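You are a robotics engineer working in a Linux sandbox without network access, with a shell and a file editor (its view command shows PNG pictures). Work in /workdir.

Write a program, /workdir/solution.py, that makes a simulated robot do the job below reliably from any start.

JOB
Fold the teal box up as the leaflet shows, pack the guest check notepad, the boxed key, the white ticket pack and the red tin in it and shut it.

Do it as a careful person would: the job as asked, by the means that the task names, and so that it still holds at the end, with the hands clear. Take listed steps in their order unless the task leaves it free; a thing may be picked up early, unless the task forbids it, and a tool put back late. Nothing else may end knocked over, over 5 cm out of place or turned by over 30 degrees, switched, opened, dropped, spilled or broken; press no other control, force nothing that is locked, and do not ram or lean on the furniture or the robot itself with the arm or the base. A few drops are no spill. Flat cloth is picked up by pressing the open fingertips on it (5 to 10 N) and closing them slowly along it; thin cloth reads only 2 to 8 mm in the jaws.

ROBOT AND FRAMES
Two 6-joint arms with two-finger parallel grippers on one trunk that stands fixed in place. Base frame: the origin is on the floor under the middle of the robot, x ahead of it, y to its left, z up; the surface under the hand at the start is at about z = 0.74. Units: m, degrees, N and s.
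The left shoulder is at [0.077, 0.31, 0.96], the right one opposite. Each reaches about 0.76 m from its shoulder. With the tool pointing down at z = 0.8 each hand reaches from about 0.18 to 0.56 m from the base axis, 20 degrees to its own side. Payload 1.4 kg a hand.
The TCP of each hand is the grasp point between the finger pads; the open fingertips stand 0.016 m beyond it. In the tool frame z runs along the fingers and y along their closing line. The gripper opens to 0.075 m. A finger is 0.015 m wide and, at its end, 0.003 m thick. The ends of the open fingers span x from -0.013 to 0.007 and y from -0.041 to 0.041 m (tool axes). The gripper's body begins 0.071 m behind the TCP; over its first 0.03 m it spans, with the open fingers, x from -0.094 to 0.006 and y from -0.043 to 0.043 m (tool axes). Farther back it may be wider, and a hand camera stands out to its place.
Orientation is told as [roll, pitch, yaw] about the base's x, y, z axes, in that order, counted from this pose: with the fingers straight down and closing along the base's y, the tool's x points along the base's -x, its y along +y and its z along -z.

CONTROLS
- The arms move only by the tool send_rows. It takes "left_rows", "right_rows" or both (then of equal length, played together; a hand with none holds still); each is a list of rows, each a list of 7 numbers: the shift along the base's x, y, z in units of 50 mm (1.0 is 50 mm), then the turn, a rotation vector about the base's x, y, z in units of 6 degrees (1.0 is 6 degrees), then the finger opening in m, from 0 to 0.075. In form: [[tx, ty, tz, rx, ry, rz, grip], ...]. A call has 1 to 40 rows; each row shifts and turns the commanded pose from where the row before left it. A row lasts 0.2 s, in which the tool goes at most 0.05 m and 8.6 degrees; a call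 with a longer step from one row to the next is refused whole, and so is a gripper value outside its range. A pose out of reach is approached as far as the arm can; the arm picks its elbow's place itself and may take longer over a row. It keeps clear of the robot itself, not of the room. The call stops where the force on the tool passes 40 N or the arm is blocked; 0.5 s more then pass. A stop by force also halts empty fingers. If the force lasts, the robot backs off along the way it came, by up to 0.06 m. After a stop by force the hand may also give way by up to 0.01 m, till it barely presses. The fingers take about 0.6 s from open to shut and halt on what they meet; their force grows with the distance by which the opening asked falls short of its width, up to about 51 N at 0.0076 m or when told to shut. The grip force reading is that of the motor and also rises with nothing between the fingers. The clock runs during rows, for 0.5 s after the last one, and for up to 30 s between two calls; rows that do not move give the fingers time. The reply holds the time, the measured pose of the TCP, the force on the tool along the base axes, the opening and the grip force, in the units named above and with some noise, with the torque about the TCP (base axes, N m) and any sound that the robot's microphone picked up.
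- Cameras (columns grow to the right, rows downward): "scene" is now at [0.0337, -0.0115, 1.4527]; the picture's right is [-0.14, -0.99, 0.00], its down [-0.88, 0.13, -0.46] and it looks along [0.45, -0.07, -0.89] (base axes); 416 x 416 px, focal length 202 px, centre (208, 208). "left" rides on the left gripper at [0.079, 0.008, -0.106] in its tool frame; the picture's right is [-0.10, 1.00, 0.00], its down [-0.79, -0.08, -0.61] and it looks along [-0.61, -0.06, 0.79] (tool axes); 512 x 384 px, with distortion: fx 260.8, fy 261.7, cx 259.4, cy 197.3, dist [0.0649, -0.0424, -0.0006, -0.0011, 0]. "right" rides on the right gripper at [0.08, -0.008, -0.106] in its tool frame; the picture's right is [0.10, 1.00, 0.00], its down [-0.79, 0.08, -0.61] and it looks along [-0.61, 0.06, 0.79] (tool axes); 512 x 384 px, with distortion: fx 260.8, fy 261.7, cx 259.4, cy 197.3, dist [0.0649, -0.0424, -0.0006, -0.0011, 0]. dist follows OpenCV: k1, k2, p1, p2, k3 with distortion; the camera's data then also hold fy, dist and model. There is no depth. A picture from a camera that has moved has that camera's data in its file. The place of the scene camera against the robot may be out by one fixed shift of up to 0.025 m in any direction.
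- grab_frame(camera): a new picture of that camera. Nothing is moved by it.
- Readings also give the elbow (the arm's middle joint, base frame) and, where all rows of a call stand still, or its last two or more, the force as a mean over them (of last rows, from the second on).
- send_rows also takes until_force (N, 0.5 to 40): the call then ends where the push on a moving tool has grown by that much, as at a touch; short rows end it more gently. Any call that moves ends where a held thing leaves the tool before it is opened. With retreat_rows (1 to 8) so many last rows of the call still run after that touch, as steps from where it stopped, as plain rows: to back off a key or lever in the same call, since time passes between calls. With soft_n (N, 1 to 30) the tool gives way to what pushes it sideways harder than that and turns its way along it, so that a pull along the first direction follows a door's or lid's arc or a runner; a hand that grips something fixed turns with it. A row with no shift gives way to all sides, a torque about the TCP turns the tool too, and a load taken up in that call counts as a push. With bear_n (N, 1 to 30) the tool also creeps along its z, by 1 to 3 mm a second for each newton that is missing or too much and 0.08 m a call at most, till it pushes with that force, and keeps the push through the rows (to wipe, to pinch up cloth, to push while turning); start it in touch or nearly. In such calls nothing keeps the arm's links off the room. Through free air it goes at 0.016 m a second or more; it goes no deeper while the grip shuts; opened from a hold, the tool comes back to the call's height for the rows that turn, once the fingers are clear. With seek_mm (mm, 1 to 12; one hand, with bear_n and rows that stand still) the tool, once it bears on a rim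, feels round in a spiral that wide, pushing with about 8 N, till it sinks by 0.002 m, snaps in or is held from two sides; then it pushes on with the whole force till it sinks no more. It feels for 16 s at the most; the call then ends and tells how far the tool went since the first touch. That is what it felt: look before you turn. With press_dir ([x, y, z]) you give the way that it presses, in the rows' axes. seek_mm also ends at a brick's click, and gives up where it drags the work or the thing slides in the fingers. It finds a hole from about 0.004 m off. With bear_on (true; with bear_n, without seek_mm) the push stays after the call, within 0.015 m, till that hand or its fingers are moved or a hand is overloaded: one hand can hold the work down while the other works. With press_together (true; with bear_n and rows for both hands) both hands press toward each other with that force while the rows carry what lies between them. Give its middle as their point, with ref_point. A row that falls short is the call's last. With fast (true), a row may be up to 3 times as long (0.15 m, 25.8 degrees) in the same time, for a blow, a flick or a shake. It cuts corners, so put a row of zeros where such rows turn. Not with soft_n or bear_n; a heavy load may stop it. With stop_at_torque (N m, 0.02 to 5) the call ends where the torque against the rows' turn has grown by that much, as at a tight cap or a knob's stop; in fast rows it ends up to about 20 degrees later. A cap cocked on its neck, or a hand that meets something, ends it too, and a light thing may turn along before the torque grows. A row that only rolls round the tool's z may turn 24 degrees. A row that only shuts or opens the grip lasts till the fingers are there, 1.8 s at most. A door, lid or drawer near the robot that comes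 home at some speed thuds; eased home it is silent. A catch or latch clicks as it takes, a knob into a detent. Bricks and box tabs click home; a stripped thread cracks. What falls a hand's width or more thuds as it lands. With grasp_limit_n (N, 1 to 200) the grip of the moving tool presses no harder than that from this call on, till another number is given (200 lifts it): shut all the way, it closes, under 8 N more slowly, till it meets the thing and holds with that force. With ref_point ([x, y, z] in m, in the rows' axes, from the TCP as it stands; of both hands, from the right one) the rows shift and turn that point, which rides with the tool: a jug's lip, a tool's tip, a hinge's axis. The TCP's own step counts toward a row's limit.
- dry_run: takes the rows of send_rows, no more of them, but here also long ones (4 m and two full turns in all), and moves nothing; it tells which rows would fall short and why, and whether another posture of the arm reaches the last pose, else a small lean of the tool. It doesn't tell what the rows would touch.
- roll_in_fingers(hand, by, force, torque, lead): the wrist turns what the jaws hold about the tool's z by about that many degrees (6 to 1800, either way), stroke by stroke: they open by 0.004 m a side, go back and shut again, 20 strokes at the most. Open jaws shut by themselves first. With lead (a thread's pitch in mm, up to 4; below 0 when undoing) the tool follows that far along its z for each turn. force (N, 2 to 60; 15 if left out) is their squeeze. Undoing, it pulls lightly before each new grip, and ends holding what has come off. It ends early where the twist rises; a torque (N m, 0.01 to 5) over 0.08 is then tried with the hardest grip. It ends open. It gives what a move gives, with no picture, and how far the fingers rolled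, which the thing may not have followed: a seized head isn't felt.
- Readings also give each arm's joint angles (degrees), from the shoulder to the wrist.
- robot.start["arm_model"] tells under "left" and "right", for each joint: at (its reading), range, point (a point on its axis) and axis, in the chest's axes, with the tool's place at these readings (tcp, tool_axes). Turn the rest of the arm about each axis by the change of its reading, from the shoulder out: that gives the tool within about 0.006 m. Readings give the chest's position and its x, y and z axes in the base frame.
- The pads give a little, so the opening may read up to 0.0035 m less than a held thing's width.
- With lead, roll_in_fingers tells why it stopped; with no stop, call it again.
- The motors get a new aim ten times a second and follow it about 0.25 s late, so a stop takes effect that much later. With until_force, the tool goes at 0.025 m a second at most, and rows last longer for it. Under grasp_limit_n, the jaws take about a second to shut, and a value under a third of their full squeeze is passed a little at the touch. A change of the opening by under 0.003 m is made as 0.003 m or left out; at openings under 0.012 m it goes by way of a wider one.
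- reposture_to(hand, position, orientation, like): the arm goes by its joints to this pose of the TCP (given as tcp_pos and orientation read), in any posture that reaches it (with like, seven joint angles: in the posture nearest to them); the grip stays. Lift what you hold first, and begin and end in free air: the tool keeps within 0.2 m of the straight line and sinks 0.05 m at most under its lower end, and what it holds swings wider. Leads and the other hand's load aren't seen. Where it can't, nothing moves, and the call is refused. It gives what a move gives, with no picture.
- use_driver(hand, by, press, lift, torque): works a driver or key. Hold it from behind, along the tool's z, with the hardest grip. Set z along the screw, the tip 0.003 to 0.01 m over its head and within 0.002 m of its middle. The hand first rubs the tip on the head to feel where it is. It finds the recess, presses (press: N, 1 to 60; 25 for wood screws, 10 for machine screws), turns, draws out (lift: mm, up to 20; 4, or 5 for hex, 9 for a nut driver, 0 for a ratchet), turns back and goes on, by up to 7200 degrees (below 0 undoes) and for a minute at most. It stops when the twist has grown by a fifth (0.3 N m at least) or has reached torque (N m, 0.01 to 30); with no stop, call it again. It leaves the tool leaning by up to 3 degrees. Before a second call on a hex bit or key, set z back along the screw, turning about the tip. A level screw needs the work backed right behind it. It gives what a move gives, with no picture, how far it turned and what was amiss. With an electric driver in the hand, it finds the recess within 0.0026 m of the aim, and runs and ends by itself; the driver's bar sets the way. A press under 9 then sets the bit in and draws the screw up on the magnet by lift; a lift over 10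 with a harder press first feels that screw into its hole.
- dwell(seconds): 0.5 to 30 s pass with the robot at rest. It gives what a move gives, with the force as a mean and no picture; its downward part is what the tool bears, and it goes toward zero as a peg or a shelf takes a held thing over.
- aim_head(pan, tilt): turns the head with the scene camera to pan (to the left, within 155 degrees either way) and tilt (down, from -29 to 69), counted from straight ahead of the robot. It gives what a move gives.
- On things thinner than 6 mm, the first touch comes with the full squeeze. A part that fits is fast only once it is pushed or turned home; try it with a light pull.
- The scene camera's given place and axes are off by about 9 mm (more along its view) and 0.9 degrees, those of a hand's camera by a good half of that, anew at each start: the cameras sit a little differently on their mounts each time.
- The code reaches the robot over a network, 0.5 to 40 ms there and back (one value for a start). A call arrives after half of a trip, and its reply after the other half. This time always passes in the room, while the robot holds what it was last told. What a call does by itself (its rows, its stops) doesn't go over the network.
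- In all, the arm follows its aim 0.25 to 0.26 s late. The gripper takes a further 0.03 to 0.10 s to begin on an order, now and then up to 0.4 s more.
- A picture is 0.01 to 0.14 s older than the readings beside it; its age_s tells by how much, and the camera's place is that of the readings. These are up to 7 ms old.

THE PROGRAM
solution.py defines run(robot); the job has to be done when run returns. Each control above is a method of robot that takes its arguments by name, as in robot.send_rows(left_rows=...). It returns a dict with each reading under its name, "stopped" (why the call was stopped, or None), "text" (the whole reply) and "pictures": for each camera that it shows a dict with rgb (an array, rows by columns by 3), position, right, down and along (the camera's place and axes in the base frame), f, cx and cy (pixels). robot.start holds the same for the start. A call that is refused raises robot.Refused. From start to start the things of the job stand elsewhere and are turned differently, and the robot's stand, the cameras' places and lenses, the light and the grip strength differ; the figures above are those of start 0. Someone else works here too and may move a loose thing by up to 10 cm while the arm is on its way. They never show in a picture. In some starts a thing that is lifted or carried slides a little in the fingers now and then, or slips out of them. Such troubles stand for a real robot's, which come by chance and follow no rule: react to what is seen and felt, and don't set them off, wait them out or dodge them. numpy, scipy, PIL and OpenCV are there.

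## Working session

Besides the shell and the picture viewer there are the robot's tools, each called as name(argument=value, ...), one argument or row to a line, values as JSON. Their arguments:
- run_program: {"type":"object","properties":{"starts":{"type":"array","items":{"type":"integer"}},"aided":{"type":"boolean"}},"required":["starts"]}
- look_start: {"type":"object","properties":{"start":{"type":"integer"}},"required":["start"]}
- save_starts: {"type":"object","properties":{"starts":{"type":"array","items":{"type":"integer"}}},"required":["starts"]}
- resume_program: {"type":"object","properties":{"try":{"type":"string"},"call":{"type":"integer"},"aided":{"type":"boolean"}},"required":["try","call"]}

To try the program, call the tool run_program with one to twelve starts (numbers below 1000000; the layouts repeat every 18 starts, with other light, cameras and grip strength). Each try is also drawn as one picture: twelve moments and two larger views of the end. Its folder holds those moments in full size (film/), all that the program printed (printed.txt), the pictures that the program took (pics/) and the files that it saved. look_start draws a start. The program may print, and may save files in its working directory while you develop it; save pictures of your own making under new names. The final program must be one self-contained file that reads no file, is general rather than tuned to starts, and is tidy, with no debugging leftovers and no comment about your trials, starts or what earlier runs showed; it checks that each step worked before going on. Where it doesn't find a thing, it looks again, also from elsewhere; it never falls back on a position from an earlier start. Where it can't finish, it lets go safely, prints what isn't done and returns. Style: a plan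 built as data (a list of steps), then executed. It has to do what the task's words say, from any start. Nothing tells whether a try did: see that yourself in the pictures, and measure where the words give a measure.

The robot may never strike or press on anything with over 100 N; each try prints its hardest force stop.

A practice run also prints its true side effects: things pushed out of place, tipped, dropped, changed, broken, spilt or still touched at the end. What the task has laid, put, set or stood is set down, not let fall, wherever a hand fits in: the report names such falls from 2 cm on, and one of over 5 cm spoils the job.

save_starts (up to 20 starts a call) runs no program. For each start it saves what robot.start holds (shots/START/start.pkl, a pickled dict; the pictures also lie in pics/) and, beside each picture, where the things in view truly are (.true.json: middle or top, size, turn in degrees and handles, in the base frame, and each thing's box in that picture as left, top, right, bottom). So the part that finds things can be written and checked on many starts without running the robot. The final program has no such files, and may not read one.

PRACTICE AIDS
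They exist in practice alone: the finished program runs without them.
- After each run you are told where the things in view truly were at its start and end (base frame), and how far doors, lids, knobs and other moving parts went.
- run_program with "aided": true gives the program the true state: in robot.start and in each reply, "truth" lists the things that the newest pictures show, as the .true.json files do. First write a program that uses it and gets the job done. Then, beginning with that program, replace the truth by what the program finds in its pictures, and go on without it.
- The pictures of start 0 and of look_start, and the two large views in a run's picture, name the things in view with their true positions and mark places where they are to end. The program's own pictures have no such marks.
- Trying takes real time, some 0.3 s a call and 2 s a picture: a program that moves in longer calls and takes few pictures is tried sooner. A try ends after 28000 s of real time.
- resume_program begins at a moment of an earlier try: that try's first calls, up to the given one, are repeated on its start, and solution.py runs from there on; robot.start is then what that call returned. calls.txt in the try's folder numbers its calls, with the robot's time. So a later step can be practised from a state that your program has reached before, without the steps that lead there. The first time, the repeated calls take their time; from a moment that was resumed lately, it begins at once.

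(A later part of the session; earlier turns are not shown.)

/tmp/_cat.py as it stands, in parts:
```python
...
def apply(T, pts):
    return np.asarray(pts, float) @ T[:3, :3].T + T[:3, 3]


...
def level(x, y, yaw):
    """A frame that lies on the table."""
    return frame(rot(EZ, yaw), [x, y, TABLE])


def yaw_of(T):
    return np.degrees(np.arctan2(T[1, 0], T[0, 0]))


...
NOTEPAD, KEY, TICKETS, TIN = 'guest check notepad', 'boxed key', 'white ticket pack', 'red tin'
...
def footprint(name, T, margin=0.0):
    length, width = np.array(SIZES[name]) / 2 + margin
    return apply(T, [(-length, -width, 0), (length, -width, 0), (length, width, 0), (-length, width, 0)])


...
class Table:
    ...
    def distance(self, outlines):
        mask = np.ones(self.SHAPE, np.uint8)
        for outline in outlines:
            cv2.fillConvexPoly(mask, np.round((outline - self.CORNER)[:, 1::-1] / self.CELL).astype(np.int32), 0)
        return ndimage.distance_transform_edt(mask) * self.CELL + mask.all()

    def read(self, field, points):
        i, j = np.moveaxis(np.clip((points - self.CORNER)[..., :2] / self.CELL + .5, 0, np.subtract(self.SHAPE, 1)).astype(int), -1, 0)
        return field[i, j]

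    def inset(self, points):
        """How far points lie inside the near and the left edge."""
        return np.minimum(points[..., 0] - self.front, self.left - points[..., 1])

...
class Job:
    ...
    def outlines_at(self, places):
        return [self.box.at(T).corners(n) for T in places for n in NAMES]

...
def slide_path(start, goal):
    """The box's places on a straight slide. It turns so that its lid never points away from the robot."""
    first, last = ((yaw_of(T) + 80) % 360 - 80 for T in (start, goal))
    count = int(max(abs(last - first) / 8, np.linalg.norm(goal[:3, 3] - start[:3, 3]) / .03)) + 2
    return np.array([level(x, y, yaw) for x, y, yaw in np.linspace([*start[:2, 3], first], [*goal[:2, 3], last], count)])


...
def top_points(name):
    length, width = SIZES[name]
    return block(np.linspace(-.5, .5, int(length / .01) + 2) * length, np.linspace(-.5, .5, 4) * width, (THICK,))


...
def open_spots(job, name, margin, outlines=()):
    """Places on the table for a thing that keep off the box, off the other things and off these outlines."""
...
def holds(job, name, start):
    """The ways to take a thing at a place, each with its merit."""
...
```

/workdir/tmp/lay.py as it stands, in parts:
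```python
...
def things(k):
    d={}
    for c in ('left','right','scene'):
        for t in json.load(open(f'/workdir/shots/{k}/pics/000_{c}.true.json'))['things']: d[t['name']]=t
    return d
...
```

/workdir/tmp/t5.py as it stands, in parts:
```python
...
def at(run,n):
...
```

```bash
cd /workdir && cat src/job.py && cat src/table.py && cat src/plan.py
```

```text
HERE = np.eye(4)[None]
SPAN = {'side': WALL, 'front': WALL, 'inner': INNER_Y - INNER_END, 'wing': WING_X - LID_X, 'flap': FLAP_END - LID_END}


def crease_frame(box, name, along=0.0):
    """Axes on a crease: x the way its panel points when flat, y along the crease, z off the panel it hangs on."""
    parent, point, axis, _ = PANELS[name]
    return box.frames[parent] @ frame(np.column_stack([np.cross(EZ, axis), -axis, EZ]), point + along * np.abs(axis))


def polar(radius, degrees):
    return radius * np.array([np.cos(np.radians(degrees)), np.sin(np.radians(degrees))])


class Stance:
    """The right hand over a crease, its jaws closing across it. Places are (outward, up) from the crease;
    side tells how far outward of the jaws' middle the fingertip lies that is meant."""

    def __init__(self, box, name, along, slant, flip):
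        self.name, self.along, self.slant, self.flip = name, along, slant, flip
        self.length = SPAN[name.rstrip('+-')]
        self.anchor(box)

    def anchor(self, box):
        self.K = crease_frame(box, self.name, self.along)

    def point(self, place):
        return apply(self.K, [place[0], 0, place[1]])

    def pose(self, lean, place, side=0.0):
        R = self.K[:3, :3] @ rot(EY, -lean) @ rot(EX, self.slant) @ axes(-EZ, self.flip * EY)
        return tip_pose(R, self.point(place), self.flip * side)

    def pressing(self, force, lean, place, side=0.0, spot=None):
        outward, up = (0, -force) if np.isscalar(force) else force
        spot = (0, self.flip * side, TIP) if spot is None else spot
        return loaded('right', self.pose(lean, place, side), self.K[:3, :3] @ [outward, 0, up], spot)

    def spanning(self, inner, outer):
        """Lean, place and opening that put the two fingertips at these places."""
        apart = np.subtract(outer, inner)
        return np.degrees(np.arctan2(apart[1], apart[0])), inner + apart / 2, min(np.linalg.norm(apart), OPEN)

    def tip(self, rig, side=0.0):
        return apply(inv(self.K) @ rig.pose('right'), [0, self.flip * side, TIP])[::2]

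    def lean(self, rig):
        return self.spanning(self.tip(rig), self.tip(rig, .01))[0]


class Way:
    """One way of doing something: the hand, the poses that decide it, how awkward it is, how far the hand keeps off
    the card, the points that it presses on, of which the first has to have the table under it, how hard it presses,
    and how wide the fingers open."""

    def __init__(self, how, hand, poses, cost=0.0, room=np.inf, rests=(), force=0.0, gap=OPEN):
        self.how, self.hand, self.cost, self.room, self.force, self.gap = how, hand, cost, room, force, gap
        self.poses, self.rests = np.array(poses), np.array(rests)


class Job:
    """The robot, and what it knows of the box and the things."""

    def __init__(self, robot):
        self.rig = Rig(robot)
        self.box, self.doubts, self.views, self.measured = None, (), [], {}
        self.mats, self.things, self.missed, self.relayed, self.dragged, self.brought = {}, {}, {}, {}, [], set()

    def right(self, path=(), gap=None, **options):
        """A move of the right hand alone."""
        return self.rig.move({'right': path} if len(path) else {}, None if gap is None else {'right': gap}, **options)

    def holds_card(self, least=.0005, most=.004):
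        return least < self.rig.gap('right') < most

    def expect(self, angles, *doubts):
        """Notes how the creases should stand after what comes next, and how they may stand instead."""
        self.box, self.doubts = self.box.bent(angles), doubts

    def shift_box(self, T):
        """Notes a new place of the box, and so of what is in it."""
        move = T @ inv(self.box.T)
        self.things = {name: move @ place if inside(self.box, place) else place for name, place in self.things.items()}
        self.box = self.box.at(T)

    def observe(self, *cameras):
        """Finds the box again from the head and from these hands, and settles the doubts about its creases.
        If it is not as expected, it is sought farther off, then with its lid a little higher or lower, then with every crease in doubt."""
        views = self.views = [self.rig.look(camera) for camera in ('scene', *cameras)]
        for turn, span, limp in ((12, .05, ()), (45, .15, ()), (45, .15, ('back', 'lid'))):
            loose = set(limp).union(*self.doubts)
            box, share, best = self.best_fit([self.box.bent(angles) for angles in ({}, *self.doubts)], loose, turn, span)
            if share > .42:
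                break
        else:
            for name in NAMES[1:]:
                box = gauged(views, box, name, np.arange(0, 100, 6), 8)
            loose = {name for name in NAMES[1:] if abs(box.angles[name] - self.box.angles[name]) > 8}
            box, share, best = self.best_fit([box], loose, 12, .05)
            if share < (.42 if loose or self.doubts else .3):
                raise Failed('the box does not look as it should')
        seen = {n: box.angles[n] for n in loose if best or abs(box.angles[n] - self.box.angles[n]) > 8}
        if cameras:
            self.doubts = ()
        elif seen:
            self.doubts = (*self.doubts, {n: self.box.angles[n] for n in seen})
        self.box, self.measured = self.box.bent(seen), box.angles
        self.shift_box(level(*box.T[:2, 3], yaw_of(box.T)))

    def best_fit(self, states, loose, turn, span):
        """Fits each state of the box to the last pictures. Gives the best fit, the share of its edges that was met, and its number."""
        sigma = {n: 8 if n in loose else 3 if abs(angle) > 3 else .5 for n, angle in self.box.angles.items()}

        def fitted(start):
            return fit_box(self.views, start, (.015, .015, .0015, .4, .4, 5), sigma, (20, 14, 10, 7, 5, 4, 3, 3))[:2]

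        outlined = [place_by_outline(self.views[0], state, range(-turn, turn + 1, 3), span)[0] for state in states]
        found = [max(fitted(state), fitted(other), key=lambda fit: fit[1]) for state, other in zip(states, outlined)]
        near = max(found, key=lambda fit: fit[1])[0]
        fits = [max(fit, fitted(state.at(near.T)), key=lambda fit: fit[1]) for state, fit in zip(states, found)]
        best = int(np.argmax([evidence(self.views, box) + .3 * overlap(self.views, box) + 10 * (k == 0) for k, (box, _) in enumerate(fits)]))
        note('observe', self, [view.camera for view in self.views[1:]], fits, best)
        return *fits[best], best

    def merit(self, way, moves=HERE):
        """How good a way is after each of these moves of what it works on. It is far below zero where it cannot be done."""
        poses = moves[:, None] @ way.poses
        room, cost = np.minimum(self.rig.room(way.hand, poses, 2.2 * way.force, way.gap).min(1), way.room), way.cost
        if len(way.rests):
            rests = apply_all(moves, way.rests)
            inset = 1000 * self.rig.table.inset(rests)
            room, cost = np.minimum(room, inset[:, 0]), cost + 4 * (inset.min(1) < 0) + 8 * (self.off_things(rests).min(1) < .02)
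        stretch = np.maximum(60 - inverse(way.hand, poses)[..., 2].min(1), 0)
        return np.minimum(room, 12) - cost - stretch / 5 - 100 * (room < 0)

    def best(self, ways, what):
        way = max(ways, key=lambda way: self.merit(way)[0], default=None)
        note('choose', self, what, way)
        if way is None or self.merit(way)[0] < -50:
            raise Failed(f'no hand gets at {what}')
        return way

    def choose(self, ways, what):
        return self.best(ways, what).how

    def places(self, yaws):
        """Places for the box on the free part of the table."""
        front = self.rig.table.front
        places = np.array([level(x, y, yaw) for x in np.arange(front + .06, front + .28, .015)
                           for y in np.arange(-.46, -.15, .02) for yaw in yaws])
        return places[self.lying_room(places) > 0]

    def outlines_at(self, places):
        return [self.box.at(T).corners(n) for T in places for n in NAMES]

    def rims_at(self, places):
        return apply_all(places @ inv(self.box.T), rim_points(self.box)[::3])

    def lying_room(self, places):
        """By how many millimetres the box would keep off the obstacles at these places, and far enough on the table.
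        With its lid in the air it rests on the back of its floor alone, which then may hardly jut over the edge."""
        table, jut = self.rig.table, .04 if self.box.angles['back'] < 10 else .01
        floor = apply_all(places @ inv(self.box.T), self.box.corners('floor'))
        return 1000 * np.min([table.clearance(self.rims_at(places)).min(1) - .008, table.inset(floor).min(1) + jut, self.off_beam(places)], 0)

    def off_beam(self, places):
        """How far what stands up of the box would keep from the beam that carries the arms."""
        rims = self.rims_at(places)
        return np.where(rims[..., 2] > TABLE + .025, rims[..., 0] - BEAM[:, 0].max() - .015, 1).min(1)

    def loose_things(self):
        """The things that are not in the box."""
        return {name: T for name, T in self.things.items() if not inside(self.box, T)}

    def off_things(self, points):
        """How far points keep from the loose things."""
        table = self.rig.table
        return table.read(table.distance([footprint(name, T) for name, T in self.loose_things().items()]), points)


def slide_path(start, goal):
    """The box's places on a straight slide. It turns so that its lid never points away from the robot."""
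    first, last = ((yaw_of(T) + 80) % 360 - 80 for T in (start, goal))
    count = int(max(abs(last - first) / 8, np.linalg.norm(goal[:3, 3] - start[:3, 3]) / .03)) + 2
    return np.array([level(x, y, yaw) for x, y, yaw in np.linspace([*start[:2, 3], first], [*goal[:2, 3], last], count)])


@functools.lru_cache(1)
def raised_lid(box):
    return rim_points(box, ('lid', 'flap', 'wing-', 'wing+'), .06)


def handle_ways(box, sides=SIDES):
    """A side wall is held leaning out a little: pushed in, it would stay so and be in the way of the lid's wing."""
    for name, slant, flip in itertools.product(sides, (0, 15, -15), (1, -1)):
        if box.angles[name] > 60:
            s = Stance(box, name, 0, slant, flip)
            poses = [s.pose(-2.5, (.001, up)) for up in (.03, .11)]
            yield Way(s, 'right', poses, abs(slant) / 5, clear_of(raised_lid(box), poses, .056))


def slide(job, goal, sides=SIDES):
    """Takes the box by a side wall and slides it to a place, or as far toward it as one grip allows."""
    rig, path = job.rig, slide_path(job.box.T, goal)
    rig.park('left')
    clear_away(job, job.outlines_at(path))
    moves = path @ inv(job.box.T)
    merits = {way: np.minimum.accumulate(job.merit(way, moves)) for way in handle_ways(job.box, sides)}
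    count = max((np.sum(merit > -50) for merit in merits.values()), default=0)
    if count < 2 and job.brought:
        raise Failed('no hand gets at a side wall')
    if count < 2:
        return nudge(job, (goal - job.box.T)[:3, 3])
    way = max(merits, key=lambda way: merits[way][count - 1])
    note('slide', job, way, path[count - 1])
    rig.travel({'right': way.poses[1]}, grip={'right': .056}, height=TABLE + .19, rest=1)
    job.observe('right')
    way.how.anchor(job.box)
    job.right([way.how.pose(-2.5, (.001, .03))], step=.025, rest=1)
    job.right(gap=0, grasp_limit_n=200, rest=2)
    if not job.holds_card():
        raise Failed('the side wall is not between the fingers')
    job.right(moves[1:count] @ way.poses[0], step=.015, turn=4, rest=2)
    job.shift_box(path[count - 1])
    rig.make_up('right', moves[count - 1] @ way.poses[0])
    job.right(gap=.035, rest=1)
    job.right([moves[count - 1] @ way.poses[1]], rest=2)
    job.observe('right')


def nudge(job, shift):
    """Shifts a box that has no wall to take it by, with the fingertips pressed on its floor."""
    rig, ways = job.rig, []
    for x, y, spin in itertools.product((0, -.04, .04, -.07, .07), (0, -.04, .04), (0, 90, -90)):
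        point = apply(job.box.T, [x, y, CARD])
        T = tip_pose(leaning('right', point, 0, 0, spin), point)
        ways.append(Way(T, 'right', [T, shifted(T, shift), shifted(T, .07 * EZ)], 50 * np.hypot(x, y),
                        clear_of(rim_points(job.box, above=.008), [T], .03), [point], 12))
    T = job.choose(ways, 'the box to shift it')
    note('nudge', job, shift)
    rig.travel({'right': shifted(T, .015 * EZ)}, grip={'right': .03})
    job.right([T], step=.006)
    job.right([loaded('right', T, -9 * EZ)], step=.015, rest=1)
    job.right([loaded('right', shifted(T, share * shift), 4 * unit(shift) - 9 * EZ) for share in np.linspace(0, 1, 6)], step=.012, rest=2)
    job.shift_box(shifted(job.box.T, (rig.pose('right') - T)[:3, 3] * (1, 1, 0)))
    job.right([shifted(rig.pose('right'), z * EZ) for z in (0, .07)], rest=1)
    job.observe('right')


def arrange(job, *needs, aside=0):
    """Sees to it that the box lies where each need, a list of ways, can be met well, with no thing in the way.
    Aside tells how much it counts that the box leaves the table between the arms free."""
    origin, needs = inv(job.box.T), [[way for way in need if way.room > 0] for need in needs]
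    if not all(needs):
        raise Failed('the card leaves the hand no room')

    def worth(places):
        merit = np.min([np.max([job.merit(way, places @ origin) for way in need], 0) for need in needs], 0)
        rims = job.rims_at(places)
        hindrance = 5 * (job.off_things(rims).min(1) < .015) + aside * np.maximum(rims[..., 1].max(1) + .15, 0)
        return np.minimum(merit, 9) + np.clip(job.lying_room(places), -20, 15) / 5 - hindrance - 50 * (job.off_beam(places) < -.01)

    has_handle = any(handle_ways(job.box))
    if worth(job.box.T[None]) < (9 if has_handle else -5):
        places = job.places(range(-30, 46, 5) if has_handle else [yaw_of(job.box.T)])
        worths = worth(places)
        for least in (2.5, 5, 7, 9, 12):
            moves = inv(job.box.T) @ places
            effort = 8 * np.linalg.norm(moves[:, :2, 3], axis=1) + np.arccos(np.clip(moves[:, 0, 0], -1, 1))
            gains = worths - worth(job.box.T[None]) - effort
            note('arrange', job, worth(job.box.T[None]), worths, gains, places)
            if gains.max(initial=0) < least:
                break
            slide(job, places[gains.argmax()])
    clear_away(job, job.outlines_at([job.box.T]))


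def turn_lid_left(job):
    """A box that lies with its lid to the right is first turned crosswise, with the lid toward the robot."""
    for _ in range(3):
        if abs(yaw_of(job.box.T)) < 105:
            return
        places = job.places([90])
        rooms = [min(job.lying_room(slide_path(job.box.T, place)[2:]).min(), 15) for place in places]
        inset = job.rig.table.inset(places[:, :3, 3])
        slide(job, places[np.argmax(rooms - 100 * abs(inset - .14) - 40 * abs(places[:, 1, 3] + .28))])
    raise Failed('the box would not turn round')


THICK = .016
NOTEPAD, KEY, TICKETS, TIN = 'guest check notepad', 'boxed key', 'white ticket pack', 'red tin'
SIZES = {NOTEPAD: (.108, .054), KEY: (.146, .038), TICKETS: (.064, .032), TIN: (.04, .04)}

# Colours as (brightness, red, blue) against the table's mat, on a log scale: the least and the most of each.
TONE_STEP = (.15, .035, .04)
LOOKS = {NOTEPAD: [((-.5, -.24, .16), (.7, -.07, .32)), ((.3, -.2, .1), (.7, -.03, .3))],
         KEY: [((-1.2, .08, -.12), (-.25, .2, .05)), ((-1.0, .1, -.4), (-.1, .22, -.1))],
         TICKETS: [((.05, .05, .01), (.7, .17, .11)), ((-.2, .12, .01), (.4, .28, .1))],
         TIN: [((-.9, .33, -.7), (.1, .95, .02))],
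         'mat': [((-1.1, -.03, -.03), (.08, .025, .03))],
         'card': [((-1.5, -1.3, -.1), (.5, -.35, .2))],
         'wood': [((0, .14, -.4), (.6, .26, -.1))],
         'grey': [((-.3, -.03, .09), (.5, .04, .16)), ((-2.5, -.05, -.05), (-1.2, .05, .15))]}

# Colours that a thing takes on in a glare, though they are not its alone.
GLARES = {NOTEPAD: [((0, -.12, .04), (.7, .08, .2))], TICKETS: [((.12, -.02, 0), (.7, .1, .16))],
          KEY: [((-1.3, .03, -.5), (0, .32, .06))], TIN: [((-.4, .17, -.7), (.5, .4, -.14))]}

# The mat in a shadow.
SHADE = [((-1.2, -.03, -.08), (0, .02, .02))]


def tones(rgb, mat):
    c = np.log((rgb + 8) / (mat + 8))
    return np.stack([c.mean(-1), c[..., 0] - c[..., 1], c[..., 2] - c[..., 1]], -1)


def unlike(tone, looks):
    """How far colours lie outside those of a kind of thing."""
    return np.min([np.linalg.norm((tone - np.clip(tone, *ends)) / TONE_STEP, axis=-1) for ends in looks], 0)


def sheen(brightness, cell):
    """How much brighter than the mat the surroundings of each cell are."""
    every = int(.012 / cell)
    return cv2.resize(np.maximum(ndimage.median_filter(brightness[::every, ::every], 13), 0), brightness.shape[::-1])


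def mat_colour(views, box):
    """The commonest colour round the far part of the flat box."""
    P = grid(box.T, np.arange(-.22, .22, .008), np.arange(-.25, .38, .008)).reshape(-1, 3)
    depth = np.max([depth_inside(PANELS[n][3], apply(inv(box.T), P)[:, :2]) for n in NAMES], 0)
    P = P[None, (depth < -.015) & (depth > -.06) & (P[:, 0] > box.T[0, 3] - .04)]
    colours = np.vstack([sample(v.smooth, uv)[(sample(v.free, uv) > 0) & (sample(v.teal, uv) < .15)] for v in views for uv in [v.project(P)]])
    tone = tones(colours, 0) / (.3, .04, .04)
    alike = np.linalg.norm(tone[::10, None] - tone, axis=2) < 1
    return np.median(colours[alike[alike.sum(1).argmax()]], 0)


def footprint(name, T, margin=0.0):
    length, width = np.array(SIZES[name]) / 2 + margin
    return apply(T, [(-length, -width, 0), (length, -width, 0), (length, width, 0), (-length, width, 0)])


def match_thing(view, mat, box, name, middle, span, cell, yaws, doubt):
    """The places, at the height of the middle and within a span of it, that look most like a thing, and how much so.
    The thing's top has to show its colours, and the table or the card has to show round its outline."""
    length, width = SIZES[name]
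    sight = view.T[:3, 3] - middle
    foot = sight * (1, 1, 0) * THICK / sight[2]
    reach = int((np.hypot(length, width) / 2 + np.linalg.norm(foot) + .016) / cell)
    steps = np.arange(-int(span / cell) - reach, int(span / cell) + reach + 1) * cell
    P = grid(frame(None, middle + THICK * EZ), steps, steps)
    uv = view.project(P)
    blur = .002 / cell * (view.camera in HANDS)
    tone, free = tones(ndimage.gaussian_filter(sample(view.smooth, uv), (blur, blur, 0)), mat), sample(view.free, uv)
    tone[..., 0] -= sheen(tone[..., 0] * free, cell)
    far = {kind: unlike(tone, looks) for kind, looks in LOOKS.items()}
    on_box = sample(view.covered([box.corners(n) for n in NAMES], 8), uv)
    ground = np.clip(2 - np.minimum(far['mat'], far['card'] + 2 * (on_box == 0)), 0, 1)
    votes = np.min([far[kind] for kind in LOOKS if kind != name], 0) - 1.5 * far[name]
    votes = np.clip(np.maximum(votes, .8 * np.minimum(far['mat'], 1) - unlike(tone, GLARES[name])), -1, 1) * free
    ground = ground * free - 2 * np.maximum(votes, 0)
    P = P[reach:-reach, reach:-reach] - THICK * EZ
    near = np.arange(-reach, reach + 1) * cell

    def match(yaw):
        x, y, _ = np.moveaxis([abs(grid(inv(frame(rot(EZ, yaw), share * foot)), near, near)) for share in (0, .5, 1)], -1, 0)
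        outside = np.hypot(x, y) - width / 2 if name == TIN else np.maximum(x - length / 2, y - width / 2)
        face, ring = np.clip(.5 - outside[0] / cell, 0, 1), np.clip(.5 + (.006 - abs(outside.min(0) - .008)) / cell, 0, 1)
        return sum(cv2.matchTemplate(image.astype(np.float32), (mask / mask.sum()).astype(np.float32), cv2.TM_CCORR)
                   for image, mask in ((votes, face), (ground * .7, ring)))

    scores = np.array([match(yaw) for yaw in yaws[:1 if name == TIN else None]]) - doubt(P)
    best = scores.max(0)
    tops = np.argwhere(best == ndimage.maximum_filter(best, int(.05 / cell)))
    return [(frame(rot(EZ, yaws[scores[:, i, j].argmax()]), P[i, j]), best[i, j]) for i, j in tops[np.argsort(-best[tuple(tops.T)])[:4]]]


def stands_out(view, mat, name, T):
    """How clearly a thing is set off from what lies round it, on the side where it is least so: from 0 to 1."""
    size, contrasts = np.array([*SIZES[name], 0]) / 2, [1]
    for out in (EX, EY, -EX, -EY):
        edge = size * (out + np.outer(np.linspace(-.5, .5, 9), np.cross(EZ, out)) * (.5 if name == TIN else 1))
        facing = np.dot(apply(inv(T), view.T[:3, 3]) - size * out, out) > 0
        uv = view.project(apply(T, [edge - .007 * out + THICK * EZ, edge + .008 * out + THICK * EZ * (not facing)]))
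        free = sample(view.free, uv).all(0)
        if free.sum() > 3:
            inner, outer = np.median(tones(sample(view.smooth, uv), mat)[:, free], 1)
            contrasts.append(np.linalg.norm((inner - outer) / TONE_STEP))
    return min(contrasts)


def find_thing(view, mat, box, name, middle, span, doubt):
    rough = match_thing(view, mat, box, name, middle, span, .003, range(0, 180, 6), doubt)
    fine = [match_thing(view, mat, box, name, T[:3, 3], .018, .0015, yaw_of(T) + np.arange(-8, 9, 2), doubt)[0]
            for T, score in rough if score > rough[0][1] - .7]
    return max(((T, score - .7 * (1 - stands_out(view, mat, name, T))) for T, score in fine), key=lambda find: find[1])


class Table:
    """The table top as one picture from above shows it: its edges, and what stands on it and has to be kept clear of.
    That is all that is neither mat nor part of the job: low at the front of the table, tall at its back."""
    CELL, CORNER, SHAPE = .005, np.array([0, -.95, TABLE]), (200, 310)

    def __init__(self, view, mat, box, things):
        self.cells = grid(frame(None, self.CORNER), *(np.arange(n) * self.CELL for n in self.SHAPE))
        uv = view.project(self.cells)
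        colours = sample(view.smooth, uv)
        tone = tones(colours, mat)
        even = np.linalg.norm([ndimage.gaussian_gradient_magnitude(tone[..., k], .7) / most for k, most in enumerate((.05, .025, .025))], axis=0) < 1
        plain, shiny = (ndimage.binary_opening(even & mask & (sample(view.free, uv) > 0), np.ones((3, 3))) for mask in
                        (unlike(tone, LOOKS['mat']) < 1, (unlike(tone * (0, 1, 1), LOOKS['mat']) < 1) | (colours.max(-1) > 245)))
        blank = self.distance([box.corners(n) for n in NAMES])
        ours = (blank < .015) | (self.distance([footprint(name, T) for name, T in things.items()]) < .025)
        reached = ndimage.binary_propagation(plain & (blank < .03), mask=plain | (ours & (blank > .015)))
        self.bare = ndimage.binary_propagation(plain & reached, mask=shiny)
        self.front = np.percentile(self.cells[self.bare, 0], .3) - .015
        self.left = np.percentile(self.cells[self.bare, 1], 99.7) + .015
        shaded = ndimage.binary_opening((unlike(tone, SHADE) < .5) & (sample(view.free, uv) > 0), np.ones((3, 3)))
        clear = ndimage.binary_propagation(ndimage.binary_dilation(self.bare), mask=shaded)
        taken = ndimage.binary_opening(~clear & ~ours & (self.inset(self.cells) > .025), np.ones((5, 5)))
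        tall = taken & (self.cells[..., 0] > self.front + .33)
        self.clutter = ndimage.binary_opening(taken, np.ones((18, 18)))
        self.low, self.tall = ((ndimage.distance_transform_edt(~mask) - 1) * self.CELL for mask in (taken, tall))

    def distance(self, outlines):
        mask = np.ones(self.SHAPE, np.uint8)
        for outline in outlines:
            cv2.fillConvexPoly(mask, np.round((outline - self.CORNER)[:, 1::-1] / self.CELL).astype(np.int32), 0)
        return ndimage.distance_transform_edt(mask) * self.CELL + mask.all()

    def read(self, field, points):
        i, j = np.moveaxis(np.clip((points - self.CORNER)[..., :2] / self.CELL + .5, 0, np.subtract(self.SHAPE, 1)).astype(int), -1, 0)
        return field[i, j]

    def inset(self, points):
        """How far points lie inside the near and the left edge."""
        return np.minimum(points[..., 0] - self.front, self.left - points[..., 1])

    def clearance(self, points):
        """How far points keep from the obstacles. The tall ones lean back a little."""
        height = points[..., 2] - TABLE
        return np.minimum(np.maximum(self.read(self.low, points), height - .05),
                          np.maximum(self.read(self.tall, points - .15 * height[..., None] * EX), height - .28))


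def survey(job):
    """Calibrates on the flat box and maps the table."""
    job.box, views = calibrate(job.rig)
    job.mats = {camera: mat_colour(views[camera], job.box) for camera in views}
    job.rig.table = Table(views['scene'][-1], job.mats['scene'], job.box, {})


def find_things(job):
    """Finds the things, and maps the table again without them."""
    rig = job.rig
    for name in SLOTS:
        locate(job, name)
    rig.park(*HANDS)
    rig.aim_head(*HEAD_POSES[0])
    rig.table = Table(rig.look('scene'), job.mats['scene'], job.box, job.things)


def let_go(job):
    """Opens the hands where they are, draws them back from the work and parks them."""
    rig = job.rig
    for hand in ('right', 'left'):
        if rig.pose(hand)[2, 3] < TABLE + .17:
            rig.move({hand: [rig.pose(hand)]}, grip={hand: min(rig.gap(hand) + .02, OPEN)}, rest=2)
            back = rig.pose(hand) @ frame(None, -.03 * EZ)
            rig.move({hand: [back, shifted(back, .04 * EZ)]}, step=.02)
        try:
            rig.park(hand)
        except Failed:
            rig.call('reposture_to', hand=hand, position=rig.park_pose(hand)[:3, 3].tolist(), orientation=[0, 0, 30 * SIDE[hand]])
            rig.aim[hand] = rig.read_pose(hand)


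PLAN = [('find the box', survey, ()),
        ('find the things', find_things, ()),
        ('fold up one side', fold_side, (1,)),
        ('turn the box so that its lid is on the left', turn_lid_left, ()),
        ('fold up the other side', fold_side, (2,)),
        ('loosen the inner wall', loosen_inner_wall, ()),
        ('turn in the ears', fold_ears, ()),
        ('fold up the front wall and roll the inner wall over the ears', fold_front, ()),
        ('fold up the first wing', fold_panel, ('wing-',)),
        ('fold up the second wing', fold_panel, ('wing+',)),
        ('fold up the flap', fold_panel, ('flap',)),
        ('fold up the back wall', fold_back, ()),
        ('lay the box ready', lay_ready, ()),
        *((f'pack the {name}', pack, (name,)) for name in SLOTS),
        ('shut the lid', shut, ())]
ATTEMPTS = 4


def carry_out(job, step, arguments):
    """Does a step. After a failure the hands let go, the box is looked at anew and the step is tried again."""
    for attempt in range(ATTEMPTS):
        try:
            if attempt:
                let_go(job)
            if attempt and job.mats:
                job.observe()
            return step(job, *arguments)
        except (Failed, ValueError) as failure:
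            note('failed', job, failure)
            if attempt == ATTEMPTS - 1:
                raise
            print(f'Trying again: {failure}.')


def run(robot):
    job = Job(robot)
    for k, (_, step, arguments) in enumerate(PLAN):
        try:
            carry_out(job, step, arguments)
        except Exception as failure:
            print(f'Stopped: {failure}. Not done: ' + '; '.join(what for what, _, _ in PLAN[k:]) + '.')
            with contextlib.suppress(Failed):
                let_go(job)
            return
    print('The box is folded, packed and shut.')
```

```bash
cd /workdir && cat runs/099_start1087/dev.txt | cut -c1-220 && ls runs/099_start1087 | head -20
```

```text
#0 STEP 0 find the box t=0
#36 STEP 1 find the things t=76
#37   spot guest check notepad scene (0.471,0.111,26) 1.57 
#38   spot boxed key scene (0.336,0.011,88) 1.42 
#39   spot white ticket pack scene (0.712,0.139,6) 1.43 
#40   spot red tin scene (0.594,0.154,-8) 1.26 
#41 STEP 2 fold up one side t=76
#42   spot boxed key scene (0.336,0.011,88) 1.42 
#42  choose the boxed key None
#42 FAILED no hand gets at the boxed key
#43   see (0.445,-0.276,-9) shares [0.87]  
#44   spot boxed key scene (0.336,0.011,88) 1.42 
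#44  choose the boxed key None
#44 FAILED no hand gets at the boxed key
#45   see (0.445,-0.276,-9) shares [0.87]  
#46   spot boxed key scene (0.336,0.011,88) 1.42 
#46  carry boxed key left 0 cost 0.0 room 99 merit 16.8 (0.336,0.011,88) -> (0.330,0.090,90)
#48   spot boxed key left (0.337,0.010,88) 1.38 
#58   spot boxed key left (0.331,0.091,90) 1.06 
#60   see (0.445,-0.276,-9) shares [0.89]  
#60  choose the side+ right side+ along -0.020 slant 0 flip 1 cost 0.6 room 30 merit 7.6
#63   see right (0.446,-0.276,-9) shares [0.85]  
#66    side+ planted [-15   0  60  -3] lean -1.8 gap 74.9 0.0 F [-3 -1 14] -0.31 
#71    side+ pry [-6  1 26 14] lean 22.2 gap 33.9 0.1 F [ 2  0 11] 0.14 
#72  choose the side+ right side+ along -0.020 slant 0 flip 1 cost 0.6 room 30 merit 6.7
#75   see right (0.450,-0.277,-9) shares [0.83, 0.84, 0.78, 0.75] [213, 215, 182, 138] side+:0>1
#78    side+ planted [-16   0  59  -2] lean -1.6 gap 74.9 0.0 F [ 1 -1 15] 0.53 
#83    side+ pry [-5  1 18 10] lean 22.1 gap 24.8 0.0 F [0 0 9] 0.06 
#84  choose the side+ right side+ along -0.020 slant 0 flip 1 cost 0.6 room 30 merit 3.7
#87   see right (0.456,-0.280,-8) shares [0.83, 0.83, 0.79, 0.75] [195, 196, 170, 128] side+:0>2
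#90    side+ planted [-16  -2  58  -5] lean -2.6 gap 74.2 0.2 F [-2  0 13] -0.54 
#94    side+ pry [-5  0 36  8] lean 10.7 gap 42.3 0.0 F [-3  1 15] 0.24 
#95  choose the side+ right side+ along 0.020 slant 15 flip 1 cost 5.6 room 13 merit -3.0
#98   see right (0.458,-0.281,-9) shares [0.86, 0.86, 0.8, 0.71] [227, 226, 202, 134] side+:0>2
#101    side+ planted [-16   0  59  -2] lean -1.7 gap 74.9 0.0 F [-1  0 15] -0.17 
#107    side+ pry [-1  2 42 28] lean 30.4 gap 50.0 7.4 F [ 2  0 10] 0.25 
#108  choose the side+ right side+ along 0.020 slant 15 flip 1 cost 5.6 room 13 merit -6.9
#111   see right (0.460,-0.282,-9) shares [0.77, 0.77] [158, 155] side+:13>10
#111  arrange take_stance (0.460,-0.282,-9) worth -111.3 best 12.0 (0.440,-0.280,-9) gain 123.1
#111  choose the box to shift it right  cost 0.0 room 30 merit 12.0
#111  nudge [-0.02   0.002  0.   ] (0.460,-0.282,-9)
#118   see right (0.439,-0.280,-9) shares [0.87]  
#118  arrange take_stance (0.439,-0.280,-9) worth 12.0 best 12.0 (0.440,-0.280,-9) gain -0.0
#118  choose the side+ right side+ along 0.000 slant 0 flip 1 cost 0.0 room 30 merit 10.1
#121   see right (0.439,-0.280,-9) shares [0.79]  
#128    side+ climbed [-8 46 -7 46] lean -1.6 gap 1.0 58.3 F [ 1 -1  8] 0.11 
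#130    side+ held [-29  38 -28  39] lean 30.7 gap 1.0 58.6 F [-1 -1  7] -0.05 
#133  choose the side+ right side+ along 0.000 slant 0 flip 1 cost 0.0 room 30 merit 10.0
#136   see right (0.431,-0.277,-9) shares [0.82]  
#140    side+ pinned [-43   0  21   2] lean 1.7 gap 64.0 0.0 F [ 1  0 18] 0.53 
#146    side+ swept [-44   0 -28  12] lean 37.6 gap 19.9 2.9 F [0 0 8] -0.11 
#148  choose the side+ right side+ along 0.000 slant 0 flip 1 cost 0.0 room 30 merit 11.2
#151   see right (0.426,-0.276,-10) shares [0.8, 0.76] [186, 148] side+:87>88
#151 STEP 3 turn the box so that its lid is on the left t=260
#151 STEP 4 fold up the other side t=260
#151  arrange fold_panel (0.426,-0.276,-10) worth 4.3 best 12.0 (0.425,-0.280,45) gain 6.7
#153   spot boxed key scene (0.330,0.088,90) 1.04 
#155   spot boxed key scene (0.334,0.090,90) 1.07 
#156  choose the boxed key None
#156 FAILED no hand gets at the boxed key
#157   see (0.427,-0.276,-10) shares [0.9]  
#157  arrange fold_panel (0.427,-0.276,-10) worth 4.3 best 12.0 (0.425,-0.280,45) gain 6.7
#158   spot boxed key scene (0.330,0.088,88) 1.03 
#160   spot boxed key scene (0.333,0.090,90) 1.06 
#161  choose the boxed key None
#161 FAILED no hand gets at the boxed key
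#162   see (0.427,-0.276,-10) shares [0.9]  
#162  arrange fold_panel (0.427,-0.276,-10) worth 4.3 best 12.0 (0.425,-0.280,45) gain 6.7
#163   spot boxed key scene (0.330,0.088,88) 1.02 
#165   spot boxed key scene (0.334,0.090,90) 1.07 
#166  choose the boxed key None
#166 FAILED no hand gets at the boxed key
#167   see (0.427,-0.276,-10) shares [0.9]  
#167  arrange fold_panel (0.427,-0.276,-10) worth 4.4 best 12.0 (0.425,-0.280,45) gain 6.6
#168   spot boxed key scene (0.330,0.088,90) 1.01 
#170   spot boxed key scene (0.333,0.090,90) 1.06 
#171  choose the boxed key None
#171 FAILED no hand gets at the boxed key
#171 STOPPED no hand gets at the boxed key
#171 END t=285 None
calls.txt
dev.txt
film
film.png
log.pkl
pics
printed.txt
solution.py
```

View /workdir/runs/099_start1087/film.png

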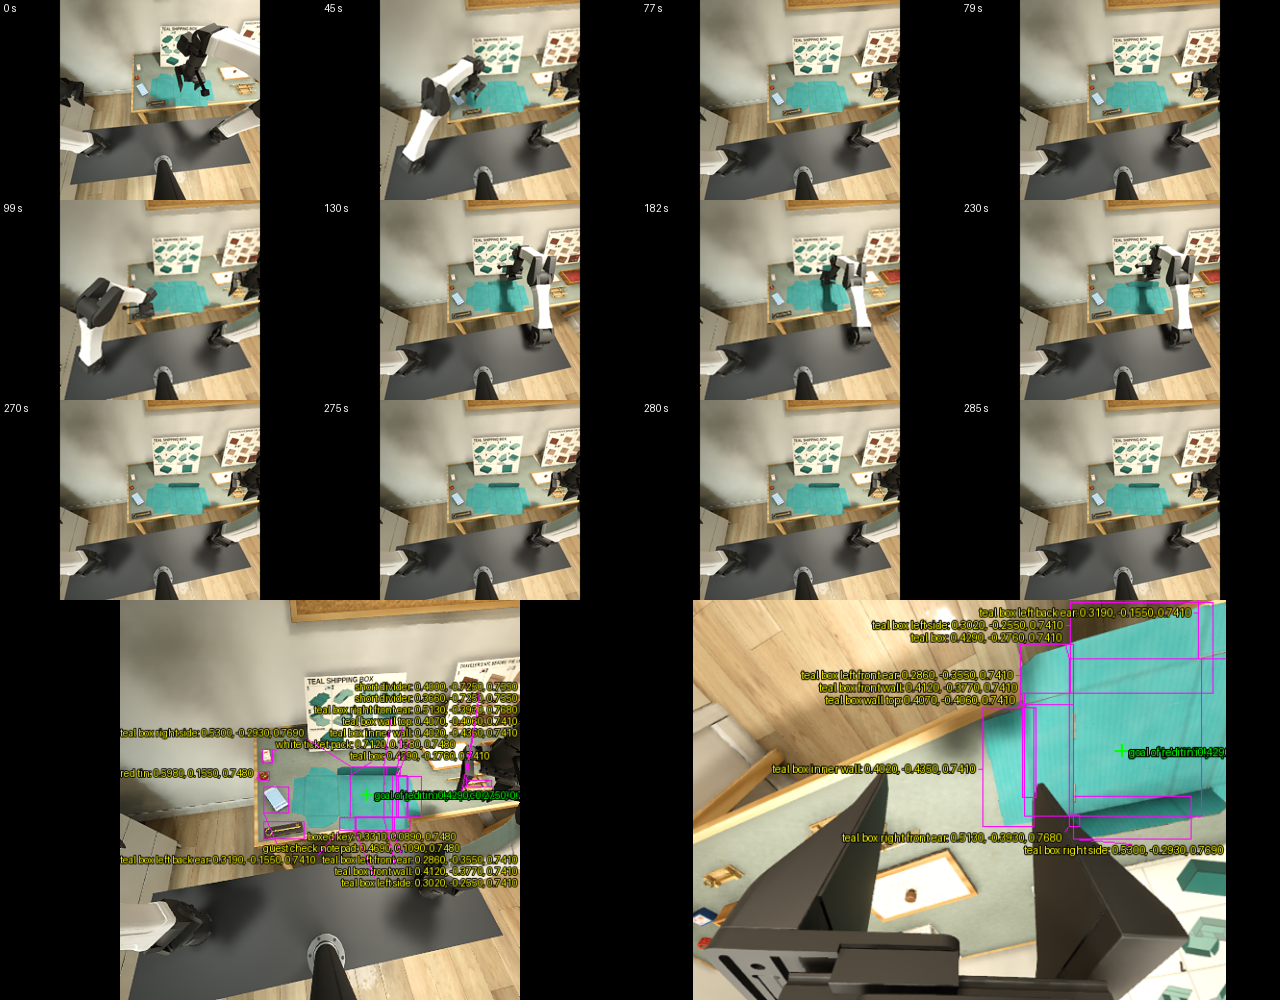

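```bash
cd /workdir && cat > tmp/t9.py <<'E'
from t5 import *
for n,goal in ((42,None),(156,level(.425,-.28,45))):
    job=at('099_start1087',n); name=KEY
    table=job.rig.table
    outlines=job.outlines_at([job.box.T]) if goal is None else job.outlines_at(slide_path(job.box.T,goal))
    print('front',table.front,'left',table.left, {k:(v[:2,3],yaw_of(v)) for k,v in job.things.items()})
    spots=open_spots(job,name,.018,outlines)
    print(len(spots)); print([(s[:2,3],round(yaw_of(s))) for s in spots[:40]])
    print('holds',[(w.hand,w.how,round(m,1)) for w,m in holds(job,name,job.things[name])])
    swept=table.distance(outlines)
    print(table.read(swept, apply(job.things[name], top_points(name))).min())
    import cv2
    img=np.zeros((*table.SHAPE,3),np.uint8)
    img[table.low<=0]=(0,0,200); img[swept<=0]=(200,200,0)
    img[table.distance([footprint(k,T) for k,T in job.things.items()])<=0]=(255,255,255)
    img[table.inset(table.cells)<0]=(60,60,60)
    cv2.imwrite(f'tmp/m{n}.png',cv2.resize(img[::-1,::-1],None,fx=2.5,fy=2.5,interpolation=0))
a=np.vstack([cv2.imread(f'tmp/m{n}.png') for n in (42,156)]); cv2.imwrite('tmp/a.png',a)
E
cd tmp && cd .. && PYTHONPATH=tmp python3 tmp/t9.py
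```

```text
Traceback (most recent call last):
  File "/workdir/tmp/t9.py", line 1, in <module>
    from t5 import *
  File "/workdir/tmp/t5.py", line 4, in <module>
    G=load(*CORE,'dev.py'); globals().update(G)
  File "/workdir/tmp/lib.py", line 5, in load
    g={}; open('/tmp/_cat.py','w').write(src); exec(compile(src,'/tmp/_cat.py','exec'),g); return {k:v for k,v in g.items() if not k.startswith('__')}
                                               ~~~~^^^^^^^^^^^^^^^^^^^^^^^^^^^^^^^^^^^^^^
  File "/tmp/_cat.py", line 7, in <module>
    import cv2
ModuleNotFoundError: No module named 'cv2'
```

```bash
cd /workdir && python3 tmp/t9.py
```

```text
front 0.29 left 0.18500000000000016 {'guest check notepad': (array([0.471, 0.111]), np.float64(26.0)), 'boxed key': (array([0.336, 0.011]), np.float64(87.99999999999999)), 'white ticket pack': (array([0.712, 0.139]), np.float64(6.000000000000002)), 'red tin': (array([0.594, 0.154]), np.float64(-8.0))}
0
[]
holds [('left', -30, np.float64(-12.2)), ('left', -20, np.float64(4.3)), ('left', -20, np.float64(2.9)), ('left', -20, np.float64(-12.2)), ('left', -10, np.float64(10.0)), ('left', -10, np.float64(4.9)), ('left', -10, np.float64(4.9)), ('left', 0, np.float64(12.0)), ('left', 0, np.float64(6.9)), ('left', 0, np.float64(6.9)), ('left', 10, np.float64(10.0)), ('left', 10, np.float64(4.9)), ('left', 10, np.float64(4.9)), ('left', 20, np.float64(8.0)), ('left', 20, np.float64(2.9)), ('left', 20, np.float64(2.9)), ('left', 30, np.float64(6.0)), ('left', 30, np.float64(0.9)), ('left', 30, np.float64(0.9)), ('right', -20, np.float64(-7.0)), ('right', -10, np.float64(9.9)), ('right', -10, np.float64(-4.1)), ('right', -10, np.float64(4.9)), ('right', 0, np.float64(12.0)), ('right', 0, np.float64(6.9)), ('right', 0, np.float64(6.9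)), ('right', 10, np.float64(10.0)), ('right', 10, np.float64(4.9)), ('right', 10, np.float64(4.9)), ('right', 20, np.float64(8.0)), ('right', 20, np.float64(2.9)), ('right', 20, np.float64(2.9)), ('right', 30, np.float64(6.0)), ('right', 30, np.float64(0.9)), ('right', 30, np.float64(0.9))]
0.0
front 0.29 left 0.18500000000000016 {'guest check notepad': (array([0.471, 0.111]), np.float64(26.0)), 'boxed key': (array([0.334, 0.09 ]), np.float64(89.99999999999999)), 'white ticket pack': (array([0.712, 0.139]), np.float64(6.000000000000002)), 'red tin': (array([0.594, 0.154]), np.float64(-8.0))}
0
[]
holds [('left', -30, np.float64(0.5)), ('left', -30, np.float64(6.0)), ('left', -30, np.float64(0.9)), ('left', -30, np.float64(0.9)), ('left', -30, np.float64(-10.0)), ('left', -30, np.float64(-4.0)), ('left', -20, np.float64(-1.2)), ('left', -20, np.float64(8.0)), ('left', -20, np.float64(-1.2)), ('left', -20, np.float64(2.9)), ('left', -20, np.float64(2.9)), ('left', -10, np.float64(10.0)), ('left', -10, np.float64(-3.9)), ('left', -10, np.float64(4.9)), ('left', -10, np.float64(4.9)), ('left', 0, np.float64(12.0)), ('left', 0, np.float64(6.9)), ('left', 0, np.float64(6.9)), ('left', 10, np.float64(10.0)), ('left', 10, np.float64(4.9)), ('left', 10, np.float64(4.9)), ('left', 20, np.float64(8.0)), ('left', 20, np.float64(2.9)), ('left', 20, np.float64(2.9)), ('left', 30, np.float64(6.0)), ('left', 30, np.float64(0.9)), ('left', 30, np.float64(0.9)), ('right', 0, np.float64(6.4)), ('right', 0, np.float64(6.1)), ('right', 10, np.float64(10.0)), ('right', 10, np.float64(3.3)), ('right', 10, np.float64(4.9)), ('right', 20, np.float64(8.0)), ('right', 20, np.float64(2.9)), ('right', 20, np.float64(2.9)), ('right', 30, np.float64(6.0)), ('right', 30, np.float64(0.9)), ('right', 30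, np.float64(0.9))]
0.0
```

```bash
cd /workdir && diff old/src16/pack.py src/pack.py | head -220
```

```text
88c88
<     for hand, beyond, lean, spin in itertools.product(HANDS, (.014, .007, .002), (10, 30, 42, 49, 55), (90, -90, 0)):
---
>     for hand, beyond, lean, spin in itertools.product(HANDS, (.014, .007, .002), (10, 30, 42, 49, 55), (90, -90, 60, -60, 0)):
92,93c92,94
<         if job.rig.room(hand, np.array(poses)).min() > 0 and job.rig.table.inset(point) > .01:
<             yield Way(shift, hand, poses, lean / 15 - 600 * beyond, clear_of(points, [*poses, shifted(T, shift / 2)], 0))
---
>         if job.rig.room(hand, np.array(poses), gap=0).min() > 0 and job.rig.table.inset(point) > .01:
>             cost = lean / 15 - 600 * beyond + 4 * (abs(spin) == 60)
>             yield Way(shift, hand, poses, cost, clear_of(points, [*poses, shifted(T, shift / 2)], 0), gap=0)
101,102c102,109
< def open_spots(job, name, box_places, margin):
<     """Places on the table for a thing that keep off the other things and off the box at all these places."""
---
> def taken_ground(job, name, outlines=()):
>     """How far each place on the table is from the box, from the other things and from these outlines."""
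>     others = [footprint(n, T) for n, T in job.things.items() if n != name]
>     return job.rig.table.distance([*job.outlines_at([job.box.T]), *others, *outlines])
> 
> 
> def open_spots(job, name, margin, outlines=()):
>     """Places on the table for a thing that keep off the box, off the other things and off these outlines."""
107,108c114,115
<     taken = table.distance([job.box.at(T).corners(n) for T in box_places for n in NAMES] + [footprint(n, T) for n, T in job.things.items() if n != name])
<     return spots[(table.read(taken, points).min(1) > margin) & (table.inset(points).min(1) > .015) & (table.clearance(points).min(1) > .02)]
---
>     free = table.read(taken_ground(job, name, outlines), points).min(1) > margin
>     return spots[free & (table.inset(points).min(1) > .015) & (table.clearance(points).min(1) > .02)]
116,118c123,125
< def holds(job, name):
<     """The ways to take a thing where it lies, each with its merit."""
<     start, points = job.things[name], around(job, name)
---
> def holds(job, name, start):
>     """The ways to take a thing at a place, each with its merit."""
>     points = around(job, name)
125a133,138
> def fits(job, name, way, goal):
>     """Whether the hand has room to set a thing down at a goal. Slanted back, it would come to rest on the rim of the box."""
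>     poses = [shifted(goal @ way.poses[0], z * EZ) for z in (0, .03, .06)]
>     return clear_of(around(job, name), poses, SIZES[name][1] + .006) > max(-way.how / 2 - 9, -4) and off_lid(job, goal, way) > 0
> 
> 
128,129c141,142
<     points, width, options = around(job, name), SIZES[name][1], []
<     for way, first in holds(job, name) if len(goals) else ():
---
>     options = []
>     for way, first in holds(job, name, job.things[name]) if len(goals) else ():
133,134c146
<         room = clear_of(points, [shifted(goal @ way.poses[0], z * EZ) for z in (0, .03, .06)], width + .006)
<         if room > (6 if way.how < -20 else -4) and off_lid(job, goal, way) > 0:
---
>         if fits(job, name, way, goal):
230c242
<     """The way to draw a thing to where it is best gripped."""
---
>     """The way to draw a thing to where it is best gripped, or None."""
232,233d243
<     box = table.distance([job.box.corners(n) for n in NAMES])
<     taken = np.minimum(box, table.distance([footprint(n, T) for n, T in job.things.items() if n != name]))
236c246,247
<     room = np.min([table.read(taken, swept), table.clearance(swept), table.inset(swept) - .01], 0).min(2)
---
>     room = np.min([table.read(taken_ground(job, name), swept), table.clearance(swept), table.inset(swept) - .01], 0).min(2)
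>     off_box = table.read(table.distance(job.outlines_at([job.box.T])), swept[-1]).min(1)
238,245c249,254
<     worths += 100 * np.minimum(table.read(box, swept[-1]).min(1), .06) - 20 * np.linalg.norm((goals - start)[:, :2, 3], axis=1)
<     free = np.flatnonzero((room.min(0) >= np.minimum(room[0], .012)) & (room[-1] > .012))
<     ways = []
<     for k in free[np.argsort(-worths[free])[:20]]:
<         for way in drag_ways(job, name, (goals[k] - start)[:3, 3]):
<             way.cost += worths[free].max() - worths[k]
<             ways.append(way)
<     return job.best(ways, f'the {name}')
---
>     worths += 100 * np.minimum(off_box, .06) - 20 * np.linalg.norm((goals - start)[:, :2, 3], axis=1)
>     free = np.flatnonzero((room.min(0) >= np.minimum(room[0], .012)) & (room[-1] > .012) & (worths > -50))
>     options = [(job.merit(way)[0] + worths[k], way, k) for k in free[np.argsort(-worths[free])[:24]]
>                for way in drag_ways(job, name, (goals[k] - start)[:3, 3])]
>     gripped = functools.lru_cache(None)(lambda k: any(merit > 0 for _, merit in holds(job, name, goals[k])))
>     return next((way for merit, way, k in sorted(options, key=lambda option: -option[0]) if merit > -50 and gripped(k)), None)
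250a260,262
>     note('choose', job, f'the {name}', way)
>     if way is None:
>         raise Failed(f'no hand gets at the {name}')
274,275c286,287
< def clear_away(job, box_places):
<     """Sets aside the things that lie on the box or too near it at any of these places."""
---
> def clear_away(job, outlines, names=tuple(SLOTS)):
>     """Sets aside those of these things that lie on any of the outlines or too near it."""
277c289
<     swept = table.distance([job.box.at(T).corners(n) for T in box_places for n in NAMES])
---
>     swept = table.distance(outlines)
283c295
<         spots = open_spots(job, name, [job.box.T, *box_places], .018)
---
>         spots = open_spots(job, name, .018, outlines)
287c299
<     for name in filter(in_the_way, SLOTS):
---
>     for name in filter(in_the_way, names):
295a308,314
> def clear_lane(job, name):
>     """Sets aside what lies between a thing and the middle of the table between the arms."""
>     start = job.things[name]
>     lane = [footprint(name, shifted(start, share * ((.38, .08, TABLE) - start[:3, 3])), .025) for share in np.linspace(0, 1, 9)]
>     clear_away(job, lane, [other for other in SLOTS if other != name])
> 
> 
312a332,335
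> def slide_aside(job, _):
>     arrange(job, easy_ways(job.box), aside=200)
> 
> 
315c338
<     spots = open_spots(job, name, [job.box.T], .035)
---
>     spots = open_spots(job, name, .035)
317,324c340,349
<     tall = rim_points(job.box, above=.03)
<     apart = np.linalg.norm(spots[:, None, :2, 3] - tall[:, :2], axis=2).min(1)
<     onward = np.full(len(spots), -199.0)
<     for way in sorted({way.how for way in pack_ways(job.box, name) if job.merit(way)[0] > -5}, key=lambda way: way.cost):
<         merits = job.merit(way, spots)
<         for k in np.flatnonzero((merits > np.maximum(onward + 2, -50)) & (apart < .14)):
<             merits[k] -= 100 * (off_lid(job, spots[k], way) < 8)
<         onward = np.where(merits > onward + 2, merits, onward)
---
>     apart = np.linalg.norm(spots[:, None, :2, 3] - rim_points(job.box, above=.03)[:, :2], axis=2).min(1)
>     goals, onward = slots(job.box, name), np.full(len(spots), -199.0)
>     for way in sorted(grip_ways(name, 'right'), key=lambda way: way.cost):
>         if any(fits(job, name, way, goal) for goal in goals[job.merit(way, goals) > -5]):
>             merits = job.merit(way, spots)
>             for k in np.flatnonzero((merits > np.maximum(onward + 2, -50)) & (apart < .22)):
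>                 merits[k] -= 100 * (off_lid(job, spots[k], way) < 8)
>             onward = np.where(merits > onward + 2, merits, onward)
>     for T in job.relayed.get(name, ()):
>         onward -= 15 * (np.linalg.norm((spots - T)[:, :3, 3], axis=1) < .03)
329c354,358
<     return plan_carry(job, name, slots(job.box, name), 0) or plan_carry(job, name, *relay_spots(job, name))
---
>     """Straight into the box, or else to a place between the arms: rather not to one from where it did not get on before."""
>     plan = plan_carry(job, name, slots(job.box, name), 0)
>     if plan is None:
>         job.relayed.setdefault(name, []).append(job.things[name])
>     return plan or plan_carry(job, name, *relay_spots(job, name))
334c363,364
<     If the box leaves no such place, it is slid aside. A thing that lies awry in the box is set right if the fingers fit beside it."""
---
>     If the box or another thing is in the way, it is moved aside. A thing that lies awry in the box is set right if the fingers
>     fit beside it."""
345,347c375,378
<         if plan is None and any(holds(job, name)):
<             arrange(job, easy_ways(job.box), aside=200)
<             plan = plan_packing(job, name)
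---
>         for make_room in (slide_aside, clear_lane):
>             if plan is None and (any(holds(job, name, job.things[name])) or plan_drag(job, name) is None):
>                 make_room(job, name)
>                 plan = plan_packing(job, name)
```

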